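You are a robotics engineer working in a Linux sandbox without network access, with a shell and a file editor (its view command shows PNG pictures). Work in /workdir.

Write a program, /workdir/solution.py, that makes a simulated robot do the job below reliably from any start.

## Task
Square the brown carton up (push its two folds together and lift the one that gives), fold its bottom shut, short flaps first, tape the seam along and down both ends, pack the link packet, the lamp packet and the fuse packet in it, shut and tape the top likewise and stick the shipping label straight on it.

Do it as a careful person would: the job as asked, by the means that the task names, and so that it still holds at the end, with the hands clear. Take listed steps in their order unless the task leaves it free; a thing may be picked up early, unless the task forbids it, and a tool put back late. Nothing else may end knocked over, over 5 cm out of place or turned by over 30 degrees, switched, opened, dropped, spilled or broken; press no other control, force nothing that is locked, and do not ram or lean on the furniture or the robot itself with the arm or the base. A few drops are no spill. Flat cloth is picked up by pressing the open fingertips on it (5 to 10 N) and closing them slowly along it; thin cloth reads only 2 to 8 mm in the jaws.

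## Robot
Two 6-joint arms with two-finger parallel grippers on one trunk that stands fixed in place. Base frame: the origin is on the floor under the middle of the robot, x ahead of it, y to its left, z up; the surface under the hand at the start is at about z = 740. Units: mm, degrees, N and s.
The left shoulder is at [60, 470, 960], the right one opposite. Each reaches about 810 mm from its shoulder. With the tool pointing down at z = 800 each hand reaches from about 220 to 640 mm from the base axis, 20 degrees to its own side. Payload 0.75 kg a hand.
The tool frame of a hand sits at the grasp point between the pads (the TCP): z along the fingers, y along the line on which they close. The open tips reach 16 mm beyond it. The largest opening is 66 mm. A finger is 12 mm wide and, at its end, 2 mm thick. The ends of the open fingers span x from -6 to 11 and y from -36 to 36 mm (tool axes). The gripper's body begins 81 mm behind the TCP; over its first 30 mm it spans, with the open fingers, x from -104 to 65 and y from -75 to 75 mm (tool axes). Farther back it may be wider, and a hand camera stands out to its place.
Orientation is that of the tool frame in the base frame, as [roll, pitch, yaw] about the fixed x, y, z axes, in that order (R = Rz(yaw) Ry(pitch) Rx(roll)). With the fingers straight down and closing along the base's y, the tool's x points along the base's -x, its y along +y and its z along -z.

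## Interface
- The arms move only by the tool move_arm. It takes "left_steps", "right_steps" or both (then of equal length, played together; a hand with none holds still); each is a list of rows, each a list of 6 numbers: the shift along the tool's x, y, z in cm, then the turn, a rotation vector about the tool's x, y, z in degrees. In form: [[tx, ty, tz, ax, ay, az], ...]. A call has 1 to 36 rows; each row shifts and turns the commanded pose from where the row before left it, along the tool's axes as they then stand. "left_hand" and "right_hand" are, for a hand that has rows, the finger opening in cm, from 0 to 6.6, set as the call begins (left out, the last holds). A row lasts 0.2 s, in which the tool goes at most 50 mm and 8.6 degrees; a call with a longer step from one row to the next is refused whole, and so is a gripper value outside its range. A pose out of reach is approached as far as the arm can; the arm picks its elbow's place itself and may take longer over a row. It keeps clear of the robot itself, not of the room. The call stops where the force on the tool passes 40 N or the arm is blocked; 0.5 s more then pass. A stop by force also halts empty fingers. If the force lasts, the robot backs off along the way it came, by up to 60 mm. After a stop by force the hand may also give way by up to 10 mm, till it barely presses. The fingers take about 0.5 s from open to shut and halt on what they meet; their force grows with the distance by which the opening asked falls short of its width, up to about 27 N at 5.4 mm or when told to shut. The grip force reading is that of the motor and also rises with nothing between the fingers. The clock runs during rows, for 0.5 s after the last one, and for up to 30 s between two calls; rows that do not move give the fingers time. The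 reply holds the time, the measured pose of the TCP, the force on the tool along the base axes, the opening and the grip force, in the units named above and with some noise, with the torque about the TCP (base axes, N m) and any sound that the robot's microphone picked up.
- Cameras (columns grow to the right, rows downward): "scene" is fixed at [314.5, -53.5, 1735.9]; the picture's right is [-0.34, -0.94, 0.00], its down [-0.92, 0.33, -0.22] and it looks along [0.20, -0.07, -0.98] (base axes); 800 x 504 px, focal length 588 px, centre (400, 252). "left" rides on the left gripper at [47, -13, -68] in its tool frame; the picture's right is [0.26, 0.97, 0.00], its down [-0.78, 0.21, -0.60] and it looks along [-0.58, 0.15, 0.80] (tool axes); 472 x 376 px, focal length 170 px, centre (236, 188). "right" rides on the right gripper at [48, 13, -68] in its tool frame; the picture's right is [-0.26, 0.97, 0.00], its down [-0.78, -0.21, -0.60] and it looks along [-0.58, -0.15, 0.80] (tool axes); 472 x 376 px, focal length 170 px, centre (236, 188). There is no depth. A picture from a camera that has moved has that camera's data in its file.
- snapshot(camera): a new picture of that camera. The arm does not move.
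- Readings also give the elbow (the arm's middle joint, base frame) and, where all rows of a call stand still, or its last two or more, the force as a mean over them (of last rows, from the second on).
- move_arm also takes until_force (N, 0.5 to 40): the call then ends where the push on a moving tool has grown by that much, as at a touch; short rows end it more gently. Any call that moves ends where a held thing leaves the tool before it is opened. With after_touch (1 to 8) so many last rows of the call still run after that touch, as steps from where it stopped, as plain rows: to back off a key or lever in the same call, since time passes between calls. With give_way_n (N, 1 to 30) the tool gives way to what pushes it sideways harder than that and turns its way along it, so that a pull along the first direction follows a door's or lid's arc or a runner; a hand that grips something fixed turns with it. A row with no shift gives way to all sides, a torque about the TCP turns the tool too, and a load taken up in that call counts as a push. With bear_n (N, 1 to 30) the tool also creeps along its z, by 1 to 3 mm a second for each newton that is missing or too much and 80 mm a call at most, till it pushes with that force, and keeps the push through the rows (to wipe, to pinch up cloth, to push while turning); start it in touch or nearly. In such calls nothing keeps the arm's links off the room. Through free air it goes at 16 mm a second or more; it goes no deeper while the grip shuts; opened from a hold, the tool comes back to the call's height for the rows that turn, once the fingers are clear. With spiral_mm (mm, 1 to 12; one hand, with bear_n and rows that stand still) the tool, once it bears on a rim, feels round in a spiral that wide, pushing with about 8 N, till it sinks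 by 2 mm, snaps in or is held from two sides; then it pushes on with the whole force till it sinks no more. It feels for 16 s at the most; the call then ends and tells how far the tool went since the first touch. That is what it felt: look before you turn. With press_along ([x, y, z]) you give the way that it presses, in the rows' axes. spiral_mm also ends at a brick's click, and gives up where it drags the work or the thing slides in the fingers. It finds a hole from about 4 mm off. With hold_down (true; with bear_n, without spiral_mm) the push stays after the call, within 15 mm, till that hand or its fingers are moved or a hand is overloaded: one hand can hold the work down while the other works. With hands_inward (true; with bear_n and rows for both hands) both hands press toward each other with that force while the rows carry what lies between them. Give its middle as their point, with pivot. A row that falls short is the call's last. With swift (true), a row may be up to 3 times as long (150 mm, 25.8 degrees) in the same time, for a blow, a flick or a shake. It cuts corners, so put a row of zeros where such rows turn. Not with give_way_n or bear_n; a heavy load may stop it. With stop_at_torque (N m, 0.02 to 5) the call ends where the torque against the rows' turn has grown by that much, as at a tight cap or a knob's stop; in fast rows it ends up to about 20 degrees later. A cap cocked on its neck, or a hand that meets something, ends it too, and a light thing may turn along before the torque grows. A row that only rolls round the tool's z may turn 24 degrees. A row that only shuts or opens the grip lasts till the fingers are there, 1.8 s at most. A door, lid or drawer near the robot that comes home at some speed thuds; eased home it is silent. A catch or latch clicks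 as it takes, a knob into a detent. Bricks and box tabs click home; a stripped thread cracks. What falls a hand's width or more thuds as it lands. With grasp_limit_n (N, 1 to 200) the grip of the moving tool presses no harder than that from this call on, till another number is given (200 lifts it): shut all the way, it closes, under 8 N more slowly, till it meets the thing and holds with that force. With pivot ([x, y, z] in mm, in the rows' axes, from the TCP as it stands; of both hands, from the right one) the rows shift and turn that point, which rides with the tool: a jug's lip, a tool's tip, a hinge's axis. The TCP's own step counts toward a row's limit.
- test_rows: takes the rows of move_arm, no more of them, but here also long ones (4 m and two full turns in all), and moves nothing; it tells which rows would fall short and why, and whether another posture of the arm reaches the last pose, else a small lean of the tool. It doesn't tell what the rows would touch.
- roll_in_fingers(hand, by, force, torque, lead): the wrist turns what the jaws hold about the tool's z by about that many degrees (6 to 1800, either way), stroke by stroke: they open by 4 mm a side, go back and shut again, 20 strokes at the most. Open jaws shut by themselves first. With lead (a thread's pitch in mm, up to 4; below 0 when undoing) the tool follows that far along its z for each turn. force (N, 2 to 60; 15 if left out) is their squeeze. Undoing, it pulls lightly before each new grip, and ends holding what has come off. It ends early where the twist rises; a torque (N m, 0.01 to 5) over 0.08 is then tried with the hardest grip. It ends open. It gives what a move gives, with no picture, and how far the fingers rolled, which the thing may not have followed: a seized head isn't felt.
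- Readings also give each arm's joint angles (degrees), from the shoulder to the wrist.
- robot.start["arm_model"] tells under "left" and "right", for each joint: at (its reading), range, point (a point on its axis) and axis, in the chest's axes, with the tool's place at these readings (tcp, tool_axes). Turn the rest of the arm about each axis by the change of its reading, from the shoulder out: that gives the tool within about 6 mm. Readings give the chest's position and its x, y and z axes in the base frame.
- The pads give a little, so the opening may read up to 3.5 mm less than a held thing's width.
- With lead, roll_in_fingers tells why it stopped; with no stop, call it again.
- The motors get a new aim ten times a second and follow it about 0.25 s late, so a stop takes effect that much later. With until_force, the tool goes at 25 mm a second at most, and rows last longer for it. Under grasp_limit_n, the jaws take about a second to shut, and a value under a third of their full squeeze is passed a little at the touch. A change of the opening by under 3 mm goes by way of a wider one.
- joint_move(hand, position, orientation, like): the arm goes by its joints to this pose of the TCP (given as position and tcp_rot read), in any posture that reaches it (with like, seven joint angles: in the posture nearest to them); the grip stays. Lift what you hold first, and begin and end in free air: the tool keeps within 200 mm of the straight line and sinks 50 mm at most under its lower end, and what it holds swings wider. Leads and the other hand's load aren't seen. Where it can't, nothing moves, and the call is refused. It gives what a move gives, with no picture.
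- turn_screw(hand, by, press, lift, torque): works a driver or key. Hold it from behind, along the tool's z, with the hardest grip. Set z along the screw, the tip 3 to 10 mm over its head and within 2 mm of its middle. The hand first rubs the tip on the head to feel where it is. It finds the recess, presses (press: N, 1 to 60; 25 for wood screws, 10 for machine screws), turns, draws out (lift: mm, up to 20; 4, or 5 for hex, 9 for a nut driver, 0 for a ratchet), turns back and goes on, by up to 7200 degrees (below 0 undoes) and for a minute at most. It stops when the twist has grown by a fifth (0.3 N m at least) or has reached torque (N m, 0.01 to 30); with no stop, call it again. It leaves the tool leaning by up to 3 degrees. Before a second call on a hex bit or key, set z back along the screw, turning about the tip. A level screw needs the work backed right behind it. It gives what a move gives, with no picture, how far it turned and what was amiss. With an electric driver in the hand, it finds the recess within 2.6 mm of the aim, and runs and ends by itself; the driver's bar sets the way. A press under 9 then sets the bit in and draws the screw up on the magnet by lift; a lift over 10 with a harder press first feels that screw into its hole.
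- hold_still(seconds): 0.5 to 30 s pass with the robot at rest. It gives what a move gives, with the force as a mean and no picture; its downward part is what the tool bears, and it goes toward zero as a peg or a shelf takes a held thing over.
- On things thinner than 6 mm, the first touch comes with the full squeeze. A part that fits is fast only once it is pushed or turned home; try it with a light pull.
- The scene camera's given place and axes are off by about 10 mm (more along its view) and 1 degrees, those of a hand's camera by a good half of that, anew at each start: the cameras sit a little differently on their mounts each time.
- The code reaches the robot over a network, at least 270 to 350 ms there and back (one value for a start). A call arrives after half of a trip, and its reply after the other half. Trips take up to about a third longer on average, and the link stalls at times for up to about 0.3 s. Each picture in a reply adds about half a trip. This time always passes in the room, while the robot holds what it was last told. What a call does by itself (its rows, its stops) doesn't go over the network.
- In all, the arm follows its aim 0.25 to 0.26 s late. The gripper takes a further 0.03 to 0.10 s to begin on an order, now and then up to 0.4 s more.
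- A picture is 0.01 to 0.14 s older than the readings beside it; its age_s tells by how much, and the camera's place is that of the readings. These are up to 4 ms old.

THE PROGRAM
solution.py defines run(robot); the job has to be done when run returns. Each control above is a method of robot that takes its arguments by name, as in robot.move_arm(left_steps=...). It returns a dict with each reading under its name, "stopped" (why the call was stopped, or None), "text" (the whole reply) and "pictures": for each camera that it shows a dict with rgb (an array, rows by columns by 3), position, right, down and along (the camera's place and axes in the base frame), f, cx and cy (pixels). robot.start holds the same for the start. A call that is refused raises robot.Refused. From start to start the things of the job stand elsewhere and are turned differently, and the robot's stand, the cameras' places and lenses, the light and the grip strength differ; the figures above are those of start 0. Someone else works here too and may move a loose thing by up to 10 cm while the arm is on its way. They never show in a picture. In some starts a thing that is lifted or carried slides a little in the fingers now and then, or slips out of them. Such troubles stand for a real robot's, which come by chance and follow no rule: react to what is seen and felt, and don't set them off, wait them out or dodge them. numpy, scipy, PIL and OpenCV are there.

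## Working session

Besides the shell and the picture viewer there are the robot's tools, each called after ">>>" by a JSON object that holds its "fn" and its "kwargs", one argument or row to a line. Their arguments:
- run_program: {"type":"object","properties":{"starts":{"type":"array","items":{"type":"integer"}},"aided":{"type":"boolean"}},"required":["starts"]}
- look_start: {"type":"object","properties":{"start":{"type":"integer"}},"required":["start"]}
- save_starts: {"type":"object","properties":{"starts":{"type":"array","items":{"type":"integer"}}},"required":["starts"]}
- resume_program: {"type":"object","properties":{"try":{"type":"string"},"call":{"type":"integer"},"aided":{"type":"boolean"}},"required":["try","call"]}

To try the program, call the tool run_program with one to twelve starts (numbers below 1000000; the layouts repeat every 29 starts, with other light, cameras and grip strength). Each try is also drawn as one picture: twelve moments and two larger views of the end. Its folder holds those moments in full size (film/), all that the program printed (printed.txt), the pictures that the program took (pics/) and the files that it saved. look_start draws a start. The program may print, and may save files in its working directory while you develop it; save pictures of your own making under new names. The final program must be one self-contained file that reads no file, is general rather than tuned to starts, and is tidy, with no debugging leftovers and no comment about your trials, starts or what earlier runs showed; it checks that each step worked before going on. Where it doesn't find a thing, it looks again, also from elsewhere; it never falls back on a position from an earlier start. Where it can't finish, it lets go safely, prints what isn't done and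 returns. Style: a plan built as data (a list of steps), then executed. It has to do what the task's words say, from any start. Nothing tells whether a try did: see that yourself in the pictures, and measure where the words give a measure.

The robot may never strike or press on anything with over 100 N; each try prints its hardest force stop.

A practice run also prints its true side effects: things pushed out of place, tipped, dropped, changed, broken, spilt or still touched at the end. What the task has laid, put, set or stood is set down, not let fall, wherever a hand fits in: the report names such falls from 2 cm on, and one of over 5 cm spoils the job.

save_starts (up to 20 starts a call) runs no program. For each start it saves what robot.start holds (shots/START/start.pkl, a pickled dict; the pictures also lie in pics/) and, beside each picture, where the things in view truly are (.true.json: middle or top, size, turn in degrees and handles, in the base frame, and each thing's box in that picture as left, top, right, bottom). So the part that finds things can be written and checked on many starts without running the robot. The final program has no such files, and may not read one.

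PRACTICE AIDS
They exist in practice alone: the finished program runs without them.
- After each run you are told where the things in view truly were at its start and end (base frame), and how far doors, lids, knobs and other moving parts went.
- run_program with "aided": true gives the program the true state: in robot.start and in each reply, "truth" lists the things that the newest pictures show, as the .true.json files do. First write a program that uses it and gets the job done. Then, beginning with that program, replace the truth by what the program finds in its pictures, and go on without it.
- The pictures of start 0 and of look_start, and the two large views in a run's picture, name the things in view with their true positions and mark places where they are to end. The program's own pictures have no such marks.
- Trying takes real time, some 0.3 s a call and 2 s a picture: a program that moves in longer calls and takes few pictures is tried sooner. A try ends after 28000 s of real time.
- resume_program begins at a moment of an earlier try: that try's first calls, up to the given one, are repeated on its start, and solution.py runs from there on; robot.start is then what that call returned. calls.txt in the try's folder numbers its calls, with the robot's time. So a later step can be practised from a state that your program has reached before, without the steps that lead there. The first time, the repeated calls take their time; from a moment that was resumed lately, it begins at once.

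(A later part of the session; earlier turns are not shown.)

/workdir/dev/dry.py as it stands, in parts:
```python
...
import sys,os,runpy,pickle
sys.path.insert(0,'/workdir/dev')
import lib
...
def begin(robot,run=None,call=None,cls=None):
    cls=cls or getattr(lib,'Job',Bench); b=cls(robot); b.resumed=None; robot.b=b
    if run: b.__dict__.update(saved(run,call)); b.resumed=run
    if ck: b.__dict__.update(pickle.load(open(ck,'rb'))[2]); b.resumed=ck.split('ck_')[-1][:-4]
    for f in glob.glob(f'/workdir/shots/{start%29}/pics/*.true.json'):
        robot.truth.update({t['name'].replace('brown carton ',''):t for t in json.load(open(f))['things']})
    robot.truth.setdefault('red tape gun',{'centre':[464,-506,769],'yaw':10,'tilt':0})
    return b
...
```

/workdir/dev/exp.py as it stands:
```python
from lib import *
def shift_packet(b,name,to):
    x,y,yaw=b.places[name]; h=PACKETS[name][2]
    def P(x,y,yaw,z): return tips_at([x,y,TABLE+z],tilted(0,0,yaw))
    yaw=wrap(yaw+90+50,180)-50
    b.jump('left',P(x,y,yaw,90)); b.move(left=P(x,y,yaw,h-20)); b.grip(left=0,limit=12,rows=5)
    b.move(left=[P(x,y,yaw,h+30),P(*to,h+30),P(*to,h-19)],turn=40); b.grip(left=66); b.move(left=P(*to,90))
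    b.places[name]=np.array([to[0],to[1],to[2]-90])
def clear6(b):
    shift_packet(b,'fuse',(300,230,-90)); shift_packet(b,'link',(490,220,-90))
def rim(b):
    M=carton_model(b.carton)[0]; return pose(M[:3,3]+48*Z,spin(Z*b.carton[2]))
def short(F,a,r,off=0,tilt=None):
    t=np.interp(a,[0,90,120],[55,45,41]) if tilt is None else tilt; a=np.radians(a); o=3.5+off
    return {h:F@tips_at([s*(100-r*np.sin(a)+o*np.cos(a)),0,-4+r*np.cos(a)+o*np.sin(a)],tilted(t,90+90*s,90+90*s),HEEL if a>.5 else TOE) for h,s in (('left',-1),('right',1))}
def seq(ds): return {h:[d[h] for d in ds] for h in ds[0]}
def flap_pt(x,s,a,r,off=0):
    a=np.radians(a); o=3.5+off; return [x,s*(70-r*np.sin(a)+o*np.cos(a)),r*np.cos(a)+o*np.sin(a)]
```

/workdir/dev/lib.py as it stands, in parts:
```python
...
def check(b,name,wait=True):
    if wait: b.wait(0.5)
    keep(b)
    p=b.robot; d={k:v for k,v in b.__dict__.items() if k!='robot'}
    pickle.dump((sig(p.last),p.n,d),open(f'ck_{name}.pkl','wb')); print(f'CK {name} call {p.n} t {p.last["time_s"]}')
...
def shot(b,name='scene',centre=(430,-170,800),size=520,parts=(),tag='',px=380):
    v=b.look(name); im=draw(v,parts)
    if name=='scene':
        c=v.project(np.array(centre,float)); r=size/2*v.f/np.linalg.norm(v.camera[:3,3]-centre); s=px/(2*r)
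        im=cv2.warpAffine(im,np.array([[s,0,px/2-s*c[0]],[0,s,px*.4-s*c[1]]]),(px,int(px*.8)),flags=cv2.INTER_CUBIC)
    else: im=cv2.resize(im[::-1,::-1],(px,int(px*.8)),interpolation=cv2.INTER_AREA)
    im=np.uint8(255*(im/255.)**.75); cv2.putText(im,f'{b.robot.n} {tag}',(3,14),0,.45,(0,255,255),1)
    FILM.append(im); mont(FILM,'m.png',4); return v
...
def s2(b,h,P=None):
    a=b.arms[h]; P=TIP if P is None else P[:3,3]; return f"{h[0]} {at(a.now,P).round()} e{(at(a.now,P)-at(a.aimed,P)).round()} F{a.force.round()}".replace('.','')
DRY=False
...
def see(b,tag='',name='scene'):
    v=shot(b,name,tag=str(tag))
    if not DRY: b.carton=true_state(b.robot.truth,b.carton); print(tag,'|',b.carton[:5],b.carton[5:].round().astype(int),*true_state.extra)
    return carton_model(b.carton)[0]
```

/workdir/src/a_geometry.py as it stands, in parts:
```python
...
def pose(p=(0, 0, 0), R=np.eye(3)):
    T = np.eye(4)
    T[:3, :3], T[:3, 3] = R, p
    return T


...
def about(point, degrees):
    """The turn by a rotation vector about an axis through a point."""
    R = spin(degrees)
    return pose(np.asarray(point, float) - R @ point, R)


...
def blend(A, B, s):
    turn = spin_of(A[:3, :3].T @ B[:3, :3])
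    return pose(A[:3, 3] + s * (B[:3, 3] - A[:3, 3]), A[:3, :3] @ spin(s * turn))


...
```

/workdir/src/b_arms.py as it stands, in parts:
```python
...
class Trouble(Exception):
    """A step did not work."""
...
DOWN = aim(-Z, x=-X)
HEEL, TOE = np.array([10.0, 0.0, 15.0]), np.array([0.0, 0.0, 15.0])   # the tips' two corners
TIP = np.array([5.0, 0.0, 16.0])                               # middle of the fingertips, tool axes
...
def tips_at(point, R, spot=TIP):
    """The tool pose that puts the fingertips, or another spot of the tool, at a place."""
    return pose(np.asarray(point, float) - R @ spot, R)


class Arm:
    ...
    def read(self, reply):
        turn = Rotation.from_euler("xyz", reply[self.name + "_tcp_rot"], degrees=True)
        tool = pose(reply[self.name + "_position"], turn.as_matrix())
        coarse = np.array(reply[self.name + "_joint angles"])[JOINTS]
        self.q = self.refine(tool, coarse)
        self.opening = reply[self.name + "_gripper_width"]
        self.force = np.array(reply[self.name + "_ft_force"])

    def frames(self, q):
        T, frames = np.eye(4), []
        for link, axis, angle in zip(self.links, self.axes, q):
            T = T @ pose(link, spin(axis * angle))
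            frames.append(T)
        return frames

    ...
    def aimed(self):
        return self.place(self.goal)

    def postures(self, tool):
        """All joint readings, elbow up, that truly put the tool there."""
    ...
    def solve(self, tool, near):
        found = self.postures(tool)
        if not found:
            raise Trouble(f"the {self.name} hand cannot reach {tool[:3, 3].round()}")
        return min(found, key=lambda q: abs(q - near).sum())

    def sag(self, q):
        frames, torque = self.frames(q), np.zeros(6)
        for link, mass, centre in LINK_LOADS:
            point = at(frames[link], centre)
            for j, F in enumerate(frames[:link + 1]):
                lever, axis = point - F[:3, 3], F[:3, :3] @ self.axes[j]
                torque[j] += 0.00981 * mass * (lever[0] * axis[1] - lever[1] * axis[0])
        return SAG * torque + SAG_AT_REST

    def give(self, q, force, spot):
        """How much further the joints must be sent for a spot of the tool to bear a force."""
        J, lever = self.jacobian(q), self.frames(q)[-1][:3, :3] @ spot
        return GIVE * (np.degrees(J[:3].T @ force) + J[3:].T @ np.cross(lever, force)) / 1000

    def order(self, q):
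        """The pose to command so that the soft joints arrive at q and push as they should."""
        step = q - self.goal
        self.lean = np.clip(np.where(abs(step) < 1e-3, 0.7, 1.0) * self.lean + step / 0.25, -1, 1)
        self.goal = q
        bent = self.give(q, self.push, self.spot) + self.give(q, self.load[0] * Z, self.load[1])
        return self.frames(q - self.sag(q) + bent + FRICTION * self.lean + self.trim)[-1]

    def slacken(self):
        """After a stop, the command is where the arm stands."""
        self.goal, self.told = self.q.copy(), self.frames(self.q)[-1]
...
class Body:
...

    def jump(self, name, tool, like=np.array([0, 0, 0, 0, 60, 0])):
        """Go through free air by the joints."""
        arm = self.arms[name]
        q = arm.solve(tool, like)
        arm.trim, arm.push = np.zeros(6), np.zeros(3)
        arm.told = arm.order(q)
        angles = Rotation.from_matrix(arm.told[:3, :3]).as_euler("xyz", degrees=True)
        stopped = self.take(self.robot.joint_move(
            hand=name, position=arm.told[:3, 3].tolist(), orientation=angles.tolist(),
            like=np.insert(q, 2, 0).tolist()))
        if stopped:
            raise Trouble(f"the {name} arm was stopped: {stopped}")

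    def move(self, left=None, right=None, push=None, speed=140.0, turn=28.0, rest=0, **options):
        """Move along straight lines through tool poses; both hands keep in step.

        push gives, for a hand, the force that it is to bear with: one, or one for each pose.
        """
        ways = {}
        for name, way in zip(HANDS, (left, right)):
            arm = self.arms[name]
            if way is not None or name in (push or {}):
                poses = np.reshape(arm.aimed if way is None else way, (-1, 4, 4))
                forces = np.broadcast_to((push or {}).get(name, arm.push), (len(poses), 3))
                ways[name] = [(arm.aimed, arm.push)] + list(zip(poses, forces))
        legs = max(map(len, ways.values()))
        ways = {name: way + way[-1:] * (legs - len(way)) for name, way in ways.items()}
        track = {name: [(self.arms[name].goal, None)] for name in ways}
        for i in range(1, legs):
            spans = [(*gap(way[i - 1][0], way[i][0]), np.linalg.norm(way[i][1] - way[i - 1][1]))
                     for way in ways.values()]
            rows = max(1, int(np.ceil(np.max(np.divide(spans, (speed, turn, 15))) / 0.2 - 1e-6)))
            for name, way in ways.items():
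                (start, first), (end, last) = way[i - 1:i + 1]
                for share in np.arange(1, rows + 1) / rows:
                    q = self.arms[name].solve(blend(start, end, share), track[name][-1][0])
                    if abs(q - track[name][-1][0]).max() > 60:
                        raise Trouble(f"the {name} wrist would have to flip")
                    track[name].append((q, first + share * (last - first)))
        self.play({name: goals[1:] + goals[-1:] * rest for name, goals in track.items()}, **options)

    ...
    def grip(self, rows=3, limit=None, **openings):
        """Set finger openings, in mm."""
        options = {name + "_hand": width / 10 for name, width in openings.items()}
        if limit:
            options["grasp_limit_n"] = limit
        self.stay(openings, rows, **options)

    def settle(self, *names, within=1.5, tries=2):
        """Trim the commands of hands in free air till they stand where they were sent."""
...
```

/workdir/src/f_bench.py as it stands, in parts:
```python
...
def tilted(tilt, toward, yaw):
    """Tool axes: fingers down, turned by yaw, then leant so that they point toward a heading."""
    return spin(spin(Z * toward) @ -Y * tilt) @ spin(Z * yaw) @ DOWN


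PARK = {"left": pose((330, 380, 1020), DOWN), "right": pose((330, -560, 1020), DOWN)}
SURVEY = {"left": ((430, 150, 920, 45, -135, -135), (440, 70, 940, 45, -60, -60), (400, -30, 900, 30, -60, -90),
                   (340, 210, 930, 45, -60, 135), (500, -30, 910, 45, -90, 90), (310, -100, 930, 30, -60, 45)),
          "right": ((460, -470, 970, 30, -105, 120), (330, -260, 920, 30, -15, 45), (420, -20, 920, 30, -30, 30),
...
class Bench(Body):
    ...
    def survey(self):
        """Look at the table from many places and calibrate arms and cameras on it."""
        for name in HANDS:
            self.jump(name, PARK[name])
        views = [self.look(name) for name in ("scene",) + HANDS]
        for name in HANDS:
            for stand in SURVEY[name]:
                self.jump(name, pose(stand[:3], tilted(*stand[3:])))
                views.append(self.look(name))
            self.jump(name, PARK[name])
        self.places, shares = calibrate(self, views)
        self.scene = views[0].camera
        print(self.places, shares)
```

>>> {"fn": "resume_program", "kwargs": {
  "try": "017_start35",
  "call": 101,
  "aided": true
}}

```text
start 35: the program crashed; ended at 185 s after 24 calls; force stops 1, the hardest at 40 N; side effects: ks carton back bottom is still touched; ks carton front bottom is still touched; picture: runs/019_start35/film.png
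truly, at the start (base frame, mm): link packet middle [428.0, 64.0, 757.0], turned -68.0 degrees; brown carton inside top [378.0, -140.0, 813.0], turned -90.0 degrees; lamp packet middle [398.0, 224.0, 759.0], turned -66.0 degrees; fuse packet middle [302.0, 61.0, 755.0], turned -161.0 degrees; shipping label middle [573.0, 90.0, 815.0], turned -90.0 degrees; brown carton left bottom flap middle [340.0, -110.0, 748.0], turned to 0.0 degrees (shut 90.0, open 0.0); brown carton front bottom flap middle [336.0, -140.0, 742.0], turned to 0.0 degrees (shut 90.0, open 0.0); brown carton left wall middle [420.0, -110.0, 748.0], turned to 2.0 degrees (shut 90.0, open 0.0); brown carton back bottom flap middle [336.0, -280.0, 751.0], turned to 0.0 degrees (shut 90.0, open 0.0); brown carton back wall middle [420.0, -280.0, 751.0], turned to 178.0 degrees (shut 90.0, open 0.0); brown carton left top flap middle [500.0, -110.0, 748.0], turned to 0.0 degrees (shut 90.0, open 0.0); brown carton front top flap middle [504.0, -140.0, 742.0], turned to 0.0 degrees (shut 90.0, open 0.0); brown carton back top flap middle [504.0, -280.0, 751.0], turned to 0.0 degrees (shut 90.0, open 0.0); label feeder middle [606.0, 90.0, 777.0], turned -90.0 degrees
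truly, at the end (base frame, mm): brown carton middle [356.0, -113.0, 859.0], turned -111.0 degrees; link packet middle [492.0, 222.0, 757.0], turned -180.0 degrees; brown carton inside top [423.0, -139.0, 901.0], turned -111.0 degrees; lamp packet middle [397.0, 224.0, 759.0], turned -66.0 degrees; fuse packet middle [302.0, 231.0, 755.0], turned -180.0 degrees; shipping label middle [573.0, 90.0, 815.0], turned -90.0 degrees; brown carton back bottom flap middle [489.0, -162.0, 943.0], turned to 3.5 degrees (shut 90.0, open 0.0); brown carton front bottom flap middle [356.0, -113.0, 943.0], turned to 1.3 degrees (shut 90.0, open 0.0); brown carton left bottom flap middle [450.0, -70.0, 924.0], turned to 53.9 degrees (shut 90.0, open 0.0); brown carton right bottom flap middle [398.0, -204.0, 920.0], turned to 61.4 degrees (shut 90.0, open 0.0); brown carton back wall middle [491.0, -162.0, 859.0], turned to 89.3 degrees (shut 90.0, open 0.0); brown carton left wall middle [460.0, -43.0, 859.0], turned to 90.7 degrees (shut 90.0, open 0.0); brown carton back top flap middle [490.0, -162.0, 775.0], turned to 0.5 degrees (shut 90.0, open 0.0); brown carton front top flap middle [356.0, -113.0, 775.0], turned to -0.3 degrees (shut 90.0, open 0.0); brown carton left top flap middle [459.0, -43.0, 779.0], turned to 1.2 degrees (shut 90.0, open 0.0); carton leaflet middle [784.0, -240.0, 873.0], turned -90.0 degrees
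truly, parts that move: brown carton left bottom flap turns from 90 (shut) to 0 (open) degrees: 0 at the start, 0 to 96.1 on the way, 53.9 at the end; brown carton front bottom flap turns from 90 (shut) to 0 (open) degrees: 0 at the start, 0 to 5.4 on the way, 1.3 at the end; brown carton left wall turns from 90 (shut) to 0 (open) degrees: 2 at the start, 2 to 90.9 on the way, 90.7 at the end; brown carton back bottom flap turns from 90 (shut) to 0 (open) degrees: 0 at the start, -0.4 to 4.5 on the way, 3.5 at the end; brown carton back wall turns from 90 (shut) to 0 (open) degrees: 178 at the start, 89.1 to 178 on the way, 89.3 at the end; brown carton left top flap turns from 90 (shut) to 0 (open) degrees: 0 at the start, 0 to 1.2 on the way, 1.2 at the end; brown carton front top flap turns from 90 (shut) to 0 (open) degrees: 0 at the start, -0.5 to 1.9 on the way, -0.3 at the end; brown carton back top flap turns from 90 (shut) to 0 (open) degrees: 0 at the start, -0.5 to 1.5 on the way, 0.5 at the end
Traceback (most recent call last):
  File "solution.py", line 18, in run
    b.move(**seq([long(a,55) for a in (75,90)]),speed=50,rest=1); rep(90)
    ~~~~~~^^^^^^^^^^^^^^^^^^^^^^^^^^^^^^^^^^^^^^^^^^^^^^^^^^^^^^
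  File "/workdir/src/b_arms.py", line 212, in move
    self.play({name: goals[1:] + goals[-1:] * rest for name, goals in track.items()}, **options)
    ~~~~~~~~~^^^^^^^^^^^^^^^^^^^^^^^^^^^^^^^^^^^^^^^^^^^^^^^^^^^^^^^^^^^^^^^^^^^^^^^^^^^^^^^^^^^
  File "/workdir/src/b_arms.py", line 233, in play
    raise Trouble(f"a move was stopped: {stopped}")
lib.Trouble: a move was stopped: stopped in row 4 (left hand): the force on the tool passed its limit at 40 N (the readings are from after the stop); the commanded pose is now the measured one
```

```bash
cd /workdir; cat runs/019_start35/log.txt
```

```text
resumed /017_start35/ck_s5.pkl 1.8
 | [ 401.5 -112.   -89.7  -89.9   88.8] [1 0 0 0 0 0 0 1] -0.6 0.5
l [413 -27 953] e[12 11  1] F[-7 11  0] r [ 408 -198  950] e[  6 -13  -3] F[-5 -9 -0]
30 | [ 409.8 -104.9  -91.7  -91.    90.9] [ 1 23  0 28  0  0  1  1] 2.2 3.3
l [413 -46 939] e[12 12  4] F[-6 10  0] r [ 408 -176  936] e[  7 -10   1] F[-4 -6  2]
60 | [ 411.8 -105.9  -91.9  -90.1   90.9] [ 1 50  0 51  0  0  1  1] -0.9 1.0
l [411 -58 917] e[10  8  8] F[-3  7  3] r [ 407 -165  914] e[ 6 -6  4] F[-2 -5  3]
90 | [ 410.2 -105.6  -92.   -90.    90.9] [ 1 84  0 79  2  0  1  1] -0.9 1.8
l [409 -58 902] e[ 8  2 16] F[-5  8  7] r [ 406 -163  897] e[ 4  1 11] F[-2 -0 11]
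118 | [ 409.7 -106.1  -91.7  -90.    90.6] [  1 105   0  96   2   0   1   1] -0.8 1.9
l [408 -59 902] e[ 7  2 16] F[ 1  1 10] r [ 404 -164  892] e[ 2 -1  5] F[2 1 5]
6N | [ 409.9 -106.1  -91.6  -90.    90.7] [  0 112   0  96   2   0   1   1] -0.9 2.7
l [401 -40 950] e[-0  0 -0] F[ 6 -8 -2] r [ 401 -185  950] e[-0 -1 -1] F[ 4  2 -3]
rest | [ 409.4 -106.7  -91.5  -90.    89.5] [ 0 61  0 54  2  0  1  1] -0.9 1.4
CK s6 call 117 t 172.9
l [311 -59 968] e[-1 -0  3] F[ 0 -2  2] r [ 508 -154  967] e[1 0 3] F[1 1 3]
beside | [ 409.5 -106.7  -91.4  -89.9   89.5] [ 0 61  0 54  2  0  1  1] -0.9 1.4
l [349 -66 967] e[-16  -6   7] F[-14  15   4] r [ 479 -179  965] e[ 25 -26   7] F[15 -4  5]
30 | [ 413.2 -123.3 -101.5  -90.    90.3] [ 5 62  4 54  1  0  1  1] -0.9 1.3
l [362 -71 967] e[-24 -11  27] F[-19  22  13] r [ 477 -195  966] e[ 44 -42  26] F[20 -8 16]
60 | [ 417.6 -133.3 -107.6  -89.9   90.2] [ 5 62  4 54  1  0  1  1] -0.9 1.3
  [125] stops so far: 1, the hardest at 40 N
  [125] stopped in row 4 (left hand): the force on the tool passed its limit at 40 N (the readings are from after the stop); the commanded pose is now the measured one
```

View /workdir/runs/019_start35/m.png

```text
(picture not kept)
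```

```bash
cd /workdir; python - <<'E'
import numpy as np
np.set_printoptions(precision=1,suppress=True,linewidth=200)
d=np.loadtxt('runs/019_start35/joints.txt')
for h in (0,1):
    print(d[d[:,0]==h][1:9,1:19])
E
cat runs/019_start35/calls.txt | tail -26 | cut -c1-200
```

```text
[[  39.9   23.7   92.2 -114.   -43.2   85.     0.    -2.1   -0.5    0.3    0.    -0.1    0.    -1.6   -0.2    0.2   -0.5    0.1]
 [  43.4   28.9   80.7 -126.   -42.8   99.9    1.4   -0.5   -0.9    0.7   -0.     0.2    0.4    0.2   -2.8    0.7    1.6   -0. ]
 [  45.6   32.7   75.3 -132.4  -42.7  106.9    1.4    0.    -1.5    0.4   -0.3    0.4    0.1    0.1   -2.5    0.5    1.7   -0. ]
 [  47.2   36.5   71.3 -137.1  -43.3  111.5    1.1   -0.2   -0.7    0.3    0.2   -0.1    0.9    1.5   -0.6    0.3    0.9    0.1]
 [  48.1   37.9   70.3 -141.1  -43.5  115.1    0.6    0.2   -0.2    0.1   -0.    -0.9    0.     3.7    0.4   -0.4    1.1   -0.1]
 [  48.    38.    70.2 -140.7  -43.7  114.9    0.6    0.3    0.4   -0.6    0.1   -0.7    0.7    5.9    3.5   -0.8   -0.2   -0.1]
 [  45.5   29.9   78.9 -129.2  -43.   103.6   -0.3   -1.8   -0.2    0.7   -0.4   -0.4    0.6   -1.2    1.6   -0.2   -1.6    0. ]
 [  45.5   29.9   78.8 -129.2  -43.1  103.6   -0.2   -1.8   -0.2    0.7   -0.2   -0.4    0.8   -0.7    1.7   -0.1   -1.5    0.1]]
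[[   9.1    7.9  116.3 -111.8  -63.1   65.3   -0.1   -1.2   -0.1    0.6   -0.3   -0.4    1.6   -0.9    1.5   -0.3   -1.4    0. ]
 [  15.8    9.1  112.6 -114.2  -57.3   73.3    1.8   -0.4   -1.     0.5    0.     0.5    1.7   -0.2   -2.2    1.1    0.7   -0. ]
 [  20.1   11.2  111.  -116.1  -52.9   76.7    1.5   -0.1   -0.9   -0.    -0.     0.3    1.     1.    -1.1    0.5    0.8   -0. ]
 [  22.9   13.7  110.4 -117.9  -49.4   77.9    1.1    0.1   -0.8   -0.4   -0.     0.5    1.     1.2   -0.3    0.2    0.5   -0. ]
 [  24.4   15.2  110.2 -120.5  -47.1   78.2    0.3    0.5    0.    -0.9    0.2    1.5   -0.3    5.     3.1   -0.9    0.3    0.2]
 [  24.5   15.7  110.2 -121.3  -47.1   79.9    0.2    0.     0.2   -0.4    0.2   -0.3   -0.1    2.1    2.    -0.8    0.1   -0.1]
 [  18.4    9.3  111.4 -116.1  -56.7   75.9   -0.    -1.5   -0.     0.6    0.1   -0.3    0.4   -1.2    0.3    0.1   -0.9    0. ]
 [  18.4    9.3  111.5 -116.   -56.7   75.8    0.    -1.4   -0.     0.5    0.1   -0.2    0.5   -0.8    0.5   -0.1   -0.8    0. ]]
100 149.9 s snapshot
101 151.5 s hold_still
102 151.8 s snapshot
103 154.9 s move_arm
104 156.0 s move_arm
105 158.2 s move_arm
106 158.6 s snapshot
107 160.7 s move_arm
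108 161.0 s snapshot
109 163.3 s move_arm
110 163.6 s snapshot
111 165.6 s move_arm
112 165.9 s snapshot
113 167.6 s move_arm
114 168.0 s snapshot
115 170.9 s move_arm
116 171.3 s snapshot
117 172.9 s hold_still
118 175.2 s move_arm
119 177.3 s move_arm
120 177.7 s snapshot
121 180.5 s move_arm
122 180.8 s snapshot
123 183.0 s move_arm
124 183.3 s snapshot
125 185.1 s move_arm
```

```bash
cd /workdir
python - <<'E'
s=open('src/b_arms.py').read()
old=s[s.index("        step = q - self.goal\n"):s.index("        return self.frames(q - self.sag(q)")]
new='''        bent = self.give(q, self.push, self.spot) + self.give(q, self.load[0] * Z, self.load[1])
        step = q + bent - self.goal - getattr(self, "bent", bent)
        self.lean = np.clip(np.where(abs(step) < 1e-3, 0.7, 1.0) * self.lean + step / 0.25, -1, 1)
        self.goal, self.bent = q, bent
'''
open('src/b_arms.py','w').write(s.replace(old,new))
s=open('dev/exp.py').read()
old=s[s.index("def short("):s.index("def seq")]
new='''def short(F,a,r,off=0):
    t=np.interp(a,[0,90,140],[50,42,21]); toe=a<90-t; r=r+10*toe; a=np.radians(a); o=3.5+off
    return {h:F@tips_at([s*(100-r*np.sin(a)+o*np.cos(a)),0,-4+r*np.cos(a)+o*np.sin(a)],tilted(t,90+90*s,90+90*s),TOE if toe else HEEL) for h,s in (('left',-1),('right',1))}
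def short_push(F,a,f): return {h:f*F[:3,:3]@[-s*np.cos(np.radians(a)),0,-np.sin(np.radians(a))] for h,s in (('left',-1),('right',1))}
'''
open('dev/exp.py','w').write(s.replace(old,new))
E
cat > solution.py <<'E'
import sys; sys.path.insert(0,'/workdir/dev')
from exp import *
def run(robot):
    b=begin(robot); see(b); F=rim(b)
    def rep(t): print(s2(b,'left'),s2(b,'right')); see(b,t)
    b.move(**short(F,0,32,12),left_hand=4,right_hand=4,rest=1); b.settle(*HANDS)
    for A in ((0,15,30,40,50),(60,75,90),(105,120),(130,138)):
        b.move(**seq([short(F,a,32) for a in A]),push=seq([short_push(F,a,min(a/48,1)*10) for a in A]),speed=40,rest=1); rep(A[-1])
    b.settle(*HANDS,tries=1); rep('settled')
    A=(120,105,90,70)
    b.move(**seq([short(F,a,32,10*(a<80)) for a in A]),push=seq([short_push(F,a,max(a-90,0)/48*10) for a in A]),speed=40,rest=1); rep('rest')
    check(b,'s6'); F=rim(b)
    if min(b.carton[[6,8]])<78 and not DRY: return
    def long(a,r,off=0,up=0):
        return dict(left=F@pose(Z*up)@tips_at(flap_pt(30,-1,a,r,off),tilted(40,-30,-30),HEEL),right=F@pose(Z*up)@tips_at(flap_pt(45,1,a,r,off),tilted(40,180,180),HEEL))
E
python dev/dry.py 35 runs/017_start35/ck_s5.pkl
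```

```text
dry ok 6 calls 14 s
```

>>> {"fn": "resume_program", "kwargs": {
  "try": "017_start35",
  "call": 101,
  "aided": true
}}

```text
start 35: the program ran to its end; ended at 176 s after 17 calls; force stops 0; side effects: none; picture: runs/020_start35/film.png
truly, at the start (base frame, mm): link packet middle [428.0, 64.0, 757.0], turned -68.0 degrees; brown carton inside top [378.0, -140.0, 813.0], turned -90.0 degrees; lamp packet middle [398.0, 224.0, 759.0], turned -66.0 degrees; fuse packet middle [302.0, 61.0, 755.0], turned -161.0 degrees; shipping label middle [573.0, 90.0, 815.0], turned -90.0 degrees; brown carton left bottom flap middle [340.0, -110.0, 748.0], turned to 0.0 degrees (shut 90.0, open 0.0); brown carton front bottom flap middle [336.0, -140.0, 742.0], turned to 0.0 degrees (shut 90.0, open 0.0); brown carton left wall middle [420.0, -110.0, 748.0], turned to 2.0 degrees (shut 90.0, open 0.0); brown carton back bottom flap middle [336.0, -280.0, 751.0], turned to 0.0 degrees (shut 90.0, open 0.0); brown carton back wall middle [420.0, -280.0, 751.0], turned to 178.0 degrees (shut 90.0, open 0.0); brown carton left top flap middle [500.0, -110.0, 748.0], turned to 0.0 degrees (shut 90.0, open 0.0); brown carton front top flap middle [504.0, -140.0, 742.0], turned to 0.0 degrees (shut 90.0, open 0.0); brown carton back top flap middle [504.0, -280.0, 751.0], turned to 0.0 degrees (shut 90.0, open 0.0); label feeder middle [606.0, 90.0, 777.0], turned -90.0 degrees
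truly, at the end (base frame, mm): brown carton middle [325.0, -107.0, 859.0], turned -88.0 degrees; link packet middle [492.0, 222.0, 757.0], turned -180.0 degrees; brown carton inside top [397.0, -104.0, 901.0], turned -88.0 degrees; lamp packet middle [397.0, 224.0, 759.0], turned -66.0 degrees; fuse packet middle [302.0, 231.0, 755.0], turned -180.0 degrees; shipping label middle [573.0, 90.0, 815.0], turned -90.0 degrees; brown carton left bottom flap middle [393.0, -40.0, 911.0], turned to 77.5 degrees (shut 90.0, open 0.0); brown carton right bottom flap middle [402.0, -173.0, 905.0], turned to 86.8 degrees (shut 90.0, open 0.0); brown carton right wall middle [402.0, -209.0, 859.0], turned to 87.3 degrees (shut 90.0, open 0.0); brown carton left wall middle [393.0, -6.0, 859.0], turned to 87.3 degrees (shut 90.0, open 0.0); brown carton front bottom flap middle [325.0, -107.0, 943.0], turned to -0.7 degrees (shut 90.0, open 0.0); brown carton back bottom flap middle [468.0, -108.0, 943.0], turned to 1.4 degrees (shut 90.0, open 0.0); brown carton back wall middle [469.0, -107.0, 859.0], turned to 92.7 degrees (shut 90.0, open 0.0); brown carton left top flap middle [393.0, -6.0, 779.0], turned to 1.2 degrees (shut 90.0, open 0.0); brown carton front top flap middle [326.0, -107.0, 775.0], turned to 1.7 degrees (shut 90.0, open 0.0); brown carton back top flap middle [469.0, -107.0, 775.0], turned to -0.1 degrees (shut 90.0, open 0.0)
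truly, parts that move: brown carton left bottom flap turns from 90 (shut) to 0 (open) degrees: 0 at the start, 0 to 139.3 on the way, 77.5 at the end; brown carton front bottom flap turns from 90 (shut) to 0 (open) degrees: 0 at the start, -0.7 to 2.9 on the way, -0.7 at the end; brown carton left wall turns from 90 (shut) to 0 (open) degrees: 2 at the start, 2 to 89.6 on the way, 87.3 at the end; brown carton back bottom flap turns from 90 (shut) to 0 (open) degrees: 0 at the start, -2.5 to 1.4 on the way, 1.4 at the end; brown carton back wall turns from 90 (shut) to 0 (open) degrees: 178 at the start, 90.4 to 178 on the way, 92.7 at the end; brown carton left top flap turns from 90 (shut) to 0 (open) degrees: 0 at the start, 0 to 1.2 on the way, 1.2 at the end; brown carton front top flap turns from 90 (shut) to 0 (open) degrees: 0 at the start, 0 to 1.7 on the way, 1.7 at the end; brown carton back top flap turns from 90 (shut) to 0 (open) degrees: 0 at the start, -0.5 to 2.8 on the way, -0.1 at the end
```

```bash
cd /workdir; cat runs/020_start35/log.txt
```

```text
resumed /017_start35/ck_s5.pkl 1.8
 | [ 401.5 -112.   -89.7  -89.9   88.8] [1 0 0 0 0 0 0 1] -0.6 0.5
l [400 -36 927] e[-1  3 -2] F[-6 12  2] r [ 403 -187  928] e[ 1 -2 -1] F[-3 -6  3]
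50 | [ 401.2 -109.4  -89.3  -90.    89.6] [ 1 52  0 50  0  0  0  1] -0.8 1.3
l [400 -44 906] e[-1  4 -4] F[-6  5  4] r [ 403 -179  908] e[ 1 -4 -1] F[-4 -3  6]
90 | [ 401.4 -109.4  -89.3  -90.    89.6] [ 1 91  0 93  2  0  0  1] -0.8 2.3
l [408 -39 892] e[ 7  7 -1] F[-7  5  3] r [ 406 -185  891] e[ 4 -7 -2] F[-6 -1  6]
120 | [ 402.4 -109.4  -89.3  -90.    89.6] [  1 124   0 122   2   0   1   1] -0.8 3.0
l [413 -31 887] e[12 10  3] F[-6  6  4] r [ 411 -194  888] e[  9 -11   5] F[-4 -1 11]
138 | [ 404.9 -107.5  -89.4  -90.    88. ] [  3 145  -1 139   2   0   3   1] -0.8 3.6
l [416 -35 887] e[14  6  4] F[-1  0  7] r [ 411 -193  888] e[  9 -10   5] F[ 3 -3 22]
settled | [ 405.  -108.9  -89.4  -90.    86.9] [  2 142  -2 136   2   0   3   1] -0.7 3.0
l [393 -49 925] e[-8 -7 -5] F[ 7 -9 -1] r [ 395 -174  925] e[-7  8 -5] F[ 4  2 -3]
rest | [ 397.2 -107.2  -87.6  -90.1   87.3] [-1 87  1 78  2  0  3  1] -1.0 1.8
CK s6 call 118 t 176.0
```

```bash
cd /workdir
cat > solution.py <<'E'
import sys; sys.path.insert(0,'/workdir/dev')
from exp import *
def run(robot):
    b=begin(robot); see(b); F=rim(b); G=F@pose(Y*70); r=36
    def rep(t): print(s2(b,'left'),s2(b,'right')); see(b,t)
    b.move(**short(G,0,r,25),left_hand=2.8,right_hand=2.8); b.move(**short(G,0,r,10),speed=50,rest=1); b.settle(*HANDS)
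    for A in ((0,10,20,30,40,50),(60,75,90,94)):
        b.move(**seq([short(G,a,r) for a in A]),push=seq([short_push(F,a,np.interp(a,[0,20,50,90],[0,9,9,6])) for a in A]),speed=40,rest=1); rep(A[-1])
    shot(b,'left')
    P={h:pose(F[:3,1]*1.7)@b.arms[h].aimed for h in HANDS}
    b.move(**P,left_hand=.8,right_hand=.8,rest=2); rep('pinch'); shot(b,'left'); shot(b,'right')
    roll=lambda a:{h:about(G[:3,3],F[:3,0]*a)@P[h] for h in HANDS}
    for a in (20,40,58):
        b.move(**roll(a),push={h:-3*Z*(a<30) for h in HANDS},turn=20,rest=1); rep(a)
    shot(b,'left'); check(b,'s6')
    b.move(**roll(32),rest=1); rep('back'); b.grip(left=20,right=20)
    b.move(**{h:b.arms[h].aimed@pose([0,0,-110]) for h in HANDS},speed=70); rep('free'); check(b,'s7')
E
python dev/dry.py 35 runs/017_start35/ck_s5.pkl
```

```text
Traceback (most recent call last):
  File "/workdir/dev/dry.py", line 40, in <module>
    r=Fake(); g=runpy.run_path('/workdir/solution.py',{'print':lambda *a,**k:None}); g['run'](r); print('dry ok',r.n,'calls',round(r.last['time_s']),'s')
                                                                                     ~~~~~~~~^^^
  File "/workdir/solution.py", line 14, in run
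    b.move(**roll(a),push={h:-3*Z*(a<30) for h in HANDS},turn=20,rest=1); rep(a)
    ~~~~~~^^^^^^^^^^^^^^^^^^^^^^^^^^^^^^^^^^^^^^^^^^^^^^^^^^^^^^^^^^^^^^
  File "/workdir/src/b_arms.py", line 210, in move
    raise Trouble(f"the {name} wrist would have to flip")
lib.Trouble: the left wrist would have to flip
```

>>> {"fn": "resume_program", "kwargs": {
  "try": "017_start35",
  "call": 101,
  "aided": true
}}

```text
start 35: the program crashed; ended at 174 s after 16 calls; force stops 0; side effects: ks carton back is still touched; ks carton right bottom is still touched; ks carton left bottom is still touched; ks carton back bottom is still touched; picture: runs/021_start35/film.png
truly, at the start (base frame, mm): link packet middle [428.0, 64.0, 757.0], turned -68.0 degrees; brown carton inside top [378.0, -140.0, 813.0], turned -90.0 degrees; lamp packet middle [398.0, 224.0, 759.0], turned -66.0 degrees; fuse packet middle [302.0, 61.0, 755.0], turned -161.0 degrees; shipping label middle [573.0, 90.0, 815.0], turned -90.0 degrees; brown carton left bottom flap middle [340.0, -110.0, 748.0], turned to 0.0 degrees (shut 90.0, open 0.0); brown carton front bottom flap middle [336.0, -140.0, 742.0], turned to 0.0 degrees (shut 90.0, open 0.0); brown carton left wall middle [420.0, -110.0, 748.0], turned to 2.0 degrees (shut 90.0, open 0.0); brown carton back bottom flap middle [336.0, -280.0, 751.0], turned to 0.0 degrees (shut 90.0, open 0.0); brown carton back wall middle [420.0, -280.0, 751.0], turned to 178.0 degrees (shut 90.0, open 0.0); brown carton left top flap middle [500.0, -110.0, 748.0], turned to 0.0 degrees (shut 90.0, open 0.0); brown carton front top flap middle [504.0, -140.0, 742.0], turned to 0.0 degrees (shut 90.0, open 0.0); brown carton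 back top flap middle [504.0, -280.0, 751.0], turned to 0.0 degrees (shut 90.0, open 0.0); label feeder middle [606.0, 90.0, 777.0], turned -90.0 degrees
truly, at the end (base frame, mm): brown carton middle [332.0, -102.0, 859.0], turned -90.0 degrees; link packet middle [492.0, 222.0, 757.0], turned -180.0 degrees; brown carton inside top [404.0, -102.0, 901.0], turned -90.0 degrees; lamp packet middle [397.0, 224.0, 759.0], turned -66.0 degrees; fuse packet middle [302.0, 231.0, 755.0], turned -180.0 degrees; shipping label middle [573.0, 90.0, 815.0], turned -90.0 degrees; brown carton right bottom flap middle [405.0, -172.0, 901.0], turned to 93.0 degrees (shut 90.0, open 0.0); brown carton back bottom flap middle [468.0, -109.0, 942.0], turned to 11.9 degrees (shut 90.0, open 0.0); brown carton left bottom flap middle [402.0, -39.0, 901.0], turned to 92.9 degrees (shut 90.0, open 0.0); brown carton back wall middle [475.0, -109.0, 859.0], turned to 92.8 degrees (shut 90.0, open 0.0); brown carton right wall middle [404.0, -207.0, 859.0], turned to 87.2 degrees (shut 90.0, open 0.0); brown carton left wall middle [404.0, -3.0, 859.0], turned to 87.2 degrees (shut 90.0, open 0.0); brown carton front bottom flap middle [332.0, -102.0, 943.0], turned to -0.4 degrees (shut 90.0, open 0.0); brown carton back top flap middle [476.0, -109.0, 775.0], turned to -0.6 degrees (shut 90.0, open 0.0); brown carton left top flap middle [404.0, -4.0, 779.0], turned to 1.2 degrees (shut 90.0, open 0.0); brown carton front top flap middle [333.0, -102.0, 775.0], turned to 2.3 degrees (shut 90.0, open 0.0)
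truly, parts that move: brown carton left bottom flap turns from 90 (shut) to 0 (open) degrees: 0 at the start, 0 to 95.3 on the way, 92.9 at the end; brown carton front bottom flap turns from 90 (shut) to 0 (open) degrees: 0 at the start, -0.4 to 0.6 on the way, -0.4 at the end; brown carton left wall turns from 90 (shut) to 0 (open) degrees: 2 at the start, 2 to 90 on the way, 87.2 at the end; brown carton back bottom flap turns from 90 (shut) to 0 (open) degrees: 0 at the start, -0.3 to 11.9 on the way, 11.9 at the end; brown carton back wall turns from 90 (shut) to 0 (open) degrees: 178 at the start, 90 to 178 on the way, 92.8 at the end; brown carton left top flap turns from 90 (shut) to 0 (open) degrees: 0 at the start, 0 to 1.2 on the way, 1.2 at the end; brown carton front top flap turns from 90 (shut) to 0 (open) degrees: 0 at the start, 0 to 2.3 on the way, 2.3 at the end; brown carton back top flap turns from 90 (shut) to 0 (open) degrees: 0 at the start, -0.6 to 3.4 on the way, -0.6 at the end
Traceback (most recent call last):
  File "solution.py", line 14, in run
    b.move(**roll(a),push={h:-3*Z*(a<30) for h in HANDS},turn=20,rest=1); rep(a)
    ~~~~~~^^^^^^^^^^^^^^^^^^^^^^^^^^^^^^^^^^^^^^^^^^^^^^^^^^^^^^^^^^^^^^
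  File "/workdir/src/b_arms.py", line 210, in move
    raise Trouble(f"the {name} wrist would have to flip")
lib.Trouble: the left wrist would have to flip
```

```bash
cd /workdir; cat runs/021_start35/log.txt
```

```text
resumed /017_start35/ck_s5.pkl 1.8
 | [ 401.5 -112.   -89.7  -89.9   88.8] [1 0 0 0 0 0 0 1] -0.6 0.5
l [469 -41 928] e[-2  1 -5] F[-8 12  2] r [ 471 -183  930] e[-0 -1 -2] F[-3 -7  4]
50 | [ 398.7 -106.9  -88.5  -90.1   86.7] [ 0 53  0 55  0  0  1  1] -0.8 1.2
l [475 -49 906] e[ 4  3 -1] F[-7  7  4] r [ 474 -176  907] e[ 2 -5 -0] F[-6 -3  4]
94 | [ 402.9 -110.5  -89.   -90.3   90. ] [ 0 93  0 92  0  0  3  1] -1.0 2.3
l [474 -50 904] e[ 1  2 -3] F[-7  7  3] r [ 475 -175  907] e[ 2 -4 -0] F[-3 -1  2]
pinch | [ 406.8 -105.4  -90.3  -90.1   87.3] [ 0 93  0 95  0  0  2  1] -1.0 2.3
l [476 -50 904] e[ 3  2 -3] F[ 3 -3 -0] r [ 475 -172  909] e[ 2 -1  1] F[7 2 2]
20 | [ 403.7 -105.4  -90.1  -90.1   87.2] [ 0 93 12 93  2  0 -1  1] -0.9 2.4
```

View /workdir/runs/021_start35/m.png

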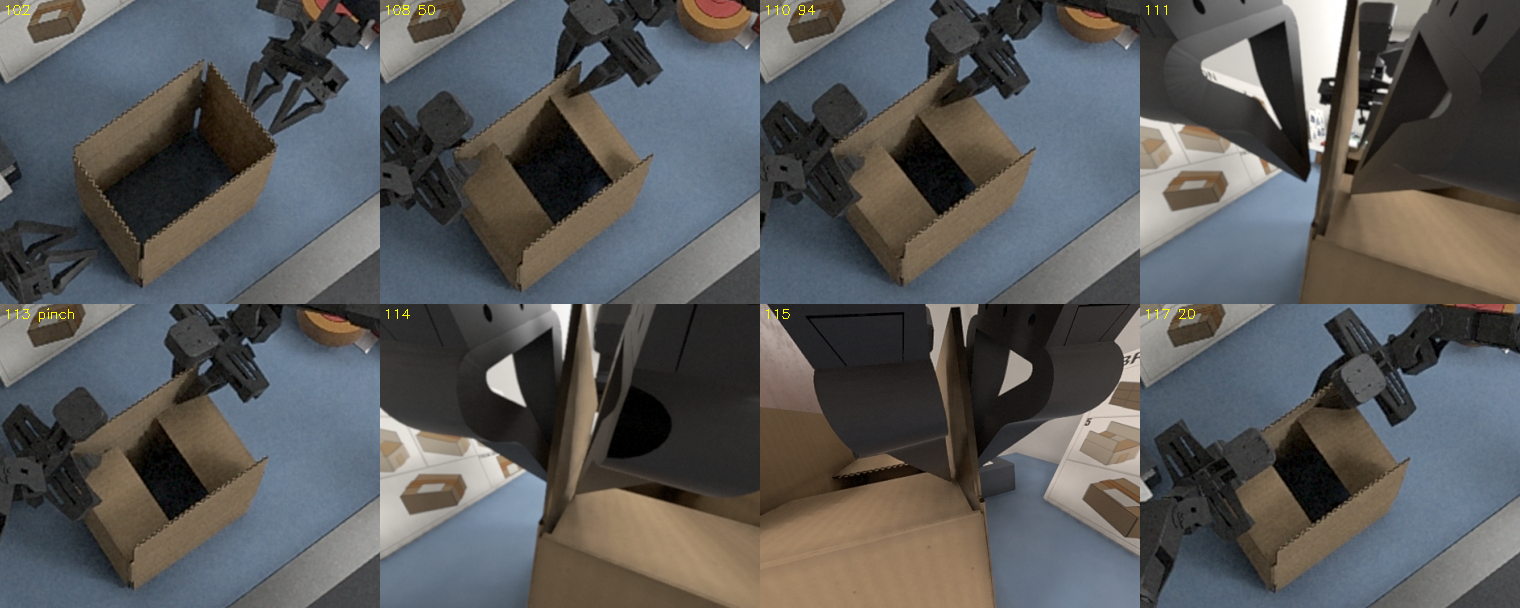

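```bash
cd /workdir; python - <<'E'
s=open('src/b_arms.py').read()
old=s[s.index("    def jump(self"):s.index("        arm.trim, arm.push = np.zeros(6), np.zeros(3)\n        arm.told = arm.order(q)")]
new='''    def swing(self, name, q):
        """Go through free air by the joints."""
        arm = self.arms[name]
'''
s=s.replace(old,new)
s=s.replace('''    def move(self, left=None''','''    def park(self, *names):
        for name in names or HANDS:
            q = self.arms[name].solve(PARK[name], UPRIGHT)
            if abs(q - self.arms[name].goal).max() > 1:
                self.swing(name, q)

    def jump(self, name, *way):
        """Swing to the first of the poses, in a posture in which the hand can go on through the others."""
        arm = self.arms[name]
        q = arm.entry(way)
        if abs(q - arm.goal)[3:5].max() > 100 or q[4] * arm.goal[4] < 0:
            rest = arm.solve(PARK[name], UPRIGHT)[:3]
            for wrist in (arm.goal[3:], q[3:]):
                if abs(np.r_[rest, wrist] - arm.goal).max() > 1:
                    self.swing(name, np.r_[rest, wrist])
        self.swing(name, q)

    def move(self, left=None''')
s=s.replace('''    def sag(self, q):''','''    def onward(self, q, tool):
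        """The next joint readings on a way."""
        then = self.solve(tool, q)
        if abs(then - q).max() > 60:
            raise Trouble(f"the {self.name} wrist would have to flip")
        return then

    def entry(self, way):
        """The nearest posture at the first pose from which all the others can be reached in turn."""
        for first in sorted(self.postures(way[0]), key=lambda q: abs(q - self.goal).sum()):
            try:
                q = first
                for start, end in zip(way, way[1:]):
                    rows = int(np.max(np.divide(gap(start, end), (30, 6)))) + 1
                    for row in range(rows):
                        q = self.onward(q, blend(start, end, (row + 1) / rows))
                return first
            except Trouble:
                continue
        raise Trouble(f"the {self.name} hand cannot follow a way from {way[0][:3, 3].round()}")

    def sag(self, q):''')
s=s.replace('''                    q = self.arms[name].solve(blend(start, end, share), track[name][-1][0])
                    if abs(q - track[name][-1][0]).max() > 60:
                        raise Trouble(f"the {name} wrist would have to flip")
''','''                    q = self.arms[name].onward(track[name][-1][0], blend(start, end, share))
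''')
s=s.replace('HEEL, TOE =','''PARK = {"left": pose((330, 380, 1020), DOWN), "right": pose((330, -560, 1020), DOWN)}
UPRIGHT = np.array([0, 0, 0, 0, 60, 0])
HEEL, TOE =''')
open('src/b_arms.py','w').write(s)
s=open('src/f_bench.py').read()
s=s.replace('PARK = {"left": pose((330, 380, 1020), DOWN), "right": pose((330, -560, 1020), DOWN)}\n','')
s=s.replace('''        for name in HANDS:
            self.jump(name, PARK[name])
        views''','''        self.park()
        views''').replace("self.jump(name, pose(stand[:3], tilted(*stand[3:])))","self.swing(name, self.arms[name].solve(pose(stand[:3], tilted(*stand[3:])), UPRIGHT))").replace("self.jump(name, PARK[name])","self.park(name)")
open('src/f_bench.py','w').write(s)
E
cat > solution.py <<'E'
import sys; sys.path.insert(0,'/workdir/dev')
from exp import *
def run(robot):
    b=begin(robot); see(b); F=rim(b); G=F@pose(Y*70); r=36
    def rep(t): print(s2(b,'left'),s2(b,'right')); see(b,t)
    P={h:pose(F[:3,1]*1.7)@p for h,p in short(G,92,r).items()}
    roll=lambda a:{h:about(G[:3,3],F[:3,0]*a)@P[h] for h in HANDS}
    b.move(**{h:pose(Z*80)@b.arms[h].aimed@pose(-30*Z) for h in HANDS})
    for h,w in seq([short(G,0,r,50),short(G,50,r),P,roll(70)]).items(): b.jump(h,*w)
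    b.move(**short(G,0,r,10),speed=70,rest=1,left_hand=2.8,right_hand=2.8); b.settle(*HANDS)
    A=(0,10,20,30,40,50,60,75,92)
    b.move(**seq([short(G,a,r) for a in A]),push=seq([short_push(F,a,np.interp(a,[0,20,50,90],[0,8,8,5])) for a in A]),speed=40,rest=1); rep(A[-1])
    b.move(**P,left_hand=.7,right_hand=.7,rest=2); rep('pinch')
    for a in (20,40,55,66):
        b.move(**roll(a),push={h:-3*Z*(a<30) for h in HANDS},turn=20,rest=1); rep(a)
    shot(b,'left'); shot(b,'right'); check(b,'s6')
    b.move(**roll(32),rest=1); rep('back'); b.grip(left=20,right=20)
    b.move(**{h:b.arms[h].aimed@pose([0,0,-110]) for h in HANDS},speed=70); rep('free'); check(b,'s7')
E
python dev/dry.py 35 runs/017_start35/ck_s5.pkl
```

```text
Traceback (most recent call last):
  File "/workdir/dev/dry.py", line 40, in <module>
    r=Fake(); g=runpy.run_path('/workdir/solution.py',{'print':lambda *a,**k:None}); g['run'](r); print('dry ok',r.n,'calls',round(r.last['time_s']),'s')
                                                                                     ~~~~~~~~^^^
  File "/workdir/solution.py", line 9, in run
    for h,w in seq([short(G,0,r,50),short(G,50,r),P,roll(70)]).items(): b.jump(h,*w)
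                                                                        ~~~~~~^^^^^^
  File "/workdir/src/b_arms.py", line 217, in jump
    q = arm.entry(way)
  File "/workdir/src/b_arms.py", line 150, in entry
    raise Trouble(f"the {self.name} hand cannot follow a way from {way[0][:3, 3].round()}")
lib.Trouble: the left hand cannot follow a way from [472.  53. 959.]
```

```bash
cd /workdir; cat > tmp/k.py <<'E'
import sys; sys.path.insert(0,'/workdir/dev')
from exp import *
d=pickle.load(open('runs/017_start35/ck_s5.pkl','rb'))[2]
class B: pass
b=B(); b.__dict__.update(d); F=rim(b); G=F@pose(Y*70); r=36
print(b.left.limits.T,b.right.limits.T)
P={h:pose(F[:3,1]*1.7)@p for h,p in short(G,92,r).items()}
roll=lambda a:{h:about(G[:3,3],F[:3,0]*a)@P[h] for h in HANDS}
for h,w in seq([short(G,0,r,50),short(G,50,r),P,roll(20),roll(40),roll(60),roll(70)]).items():
    for p in w: print(h,*b.arms[h].postures(p))
E
python tmp/k.py
```

```text
[[-175. -104.    2. -175. -105. -175.]
 [ 175.   70.  178.  175.  126.  175.]] [[-175. -104.    2. -175. -105. -175.]
 [ 175.   70.  178.  175.  126.  175.]]
left [ 32.3  30.9  78.3  54.1  53.3 -87.4] [  32.3   30.9   78.3 -125.9  -53.1   92.6]
left [ 40.9  43.7  55.4  41.4  55.  -68.1] [  40.9   43.7   55.4 -138.6  -54.8  111.9]
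left [ 42.6  49.1  48.   35.2  57.7 -62.3] [  42.6   49.1   48.  -144.8  -57.5  117.7]
left [ 46.9  39.4  67.8  28.9  33.2 -71.8] [  46.9   39.4   67.8 -151.1  -33.   108.2]
left [ 51.2  35.2  81.3  14.2   8.9 -69.7] [  51.2   35.2   81.3 -165.8   -8.7  110.3]
left [  54.8   35.8   89.9 -146.8   16.1   80. ] [  54.8   35.8   89.9   33.2  -16.  -100. ]
left [  56.1   37.8   92.3 -152.1   27.9   79.6] [  56.1   37.8   92.3   27.9  -27.7 -100.4]
right [   4.1   17.7  100.1   59.5   68.8 -108.7] [   4.1   17.7  100.1 -120.5  -68.3   71.3]
right [ 17.   21.1  94.8  56.5  59.5 -97.3] [  17.    21.1   94.8 -123.5  -59.1   82.7]
right [ 19.8  23.8  93.2  52.1  56.5 -93.6] [  19.8   23.8   93.2 -127.9  -56.1   86.4]
right [  22.8   16.2  107.5   63.    35.8 -116.2] [  22.8   16.2  107.5 -117.   -35.4   63.8]
right [  26.3   12.8  119.8  106.5   21.9 -170. ] [ 26.3  12.8 119.8 -73.5 -21.5  10. ]
right [ 29.5  15.  128.7 159.6  34.1 127. ] [ 29.5  15.  128.7 -20.4 -33.7 -53. ]
right [ 30.8  18.5 131.4 169.5  46.3 111.9] [ 30.8  18.5 131.4 -10.5 -45.9 -68.1]
```

```bash
cd /workdir; sed -i 's/G=F@pose(Y\*70)/G=F@pose(-Y*70)/; s/F\[:3,1\]\*1.7/-F[:3,1]*1.7/; s/F\[:3,0\]\*a)@P/-F[:3,0]*a)@P/' solution.py; python dev/dry.py 35 runs/017_start35/ck_s5.pkl
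```

```text
dry ok 13 calls 28 s
```

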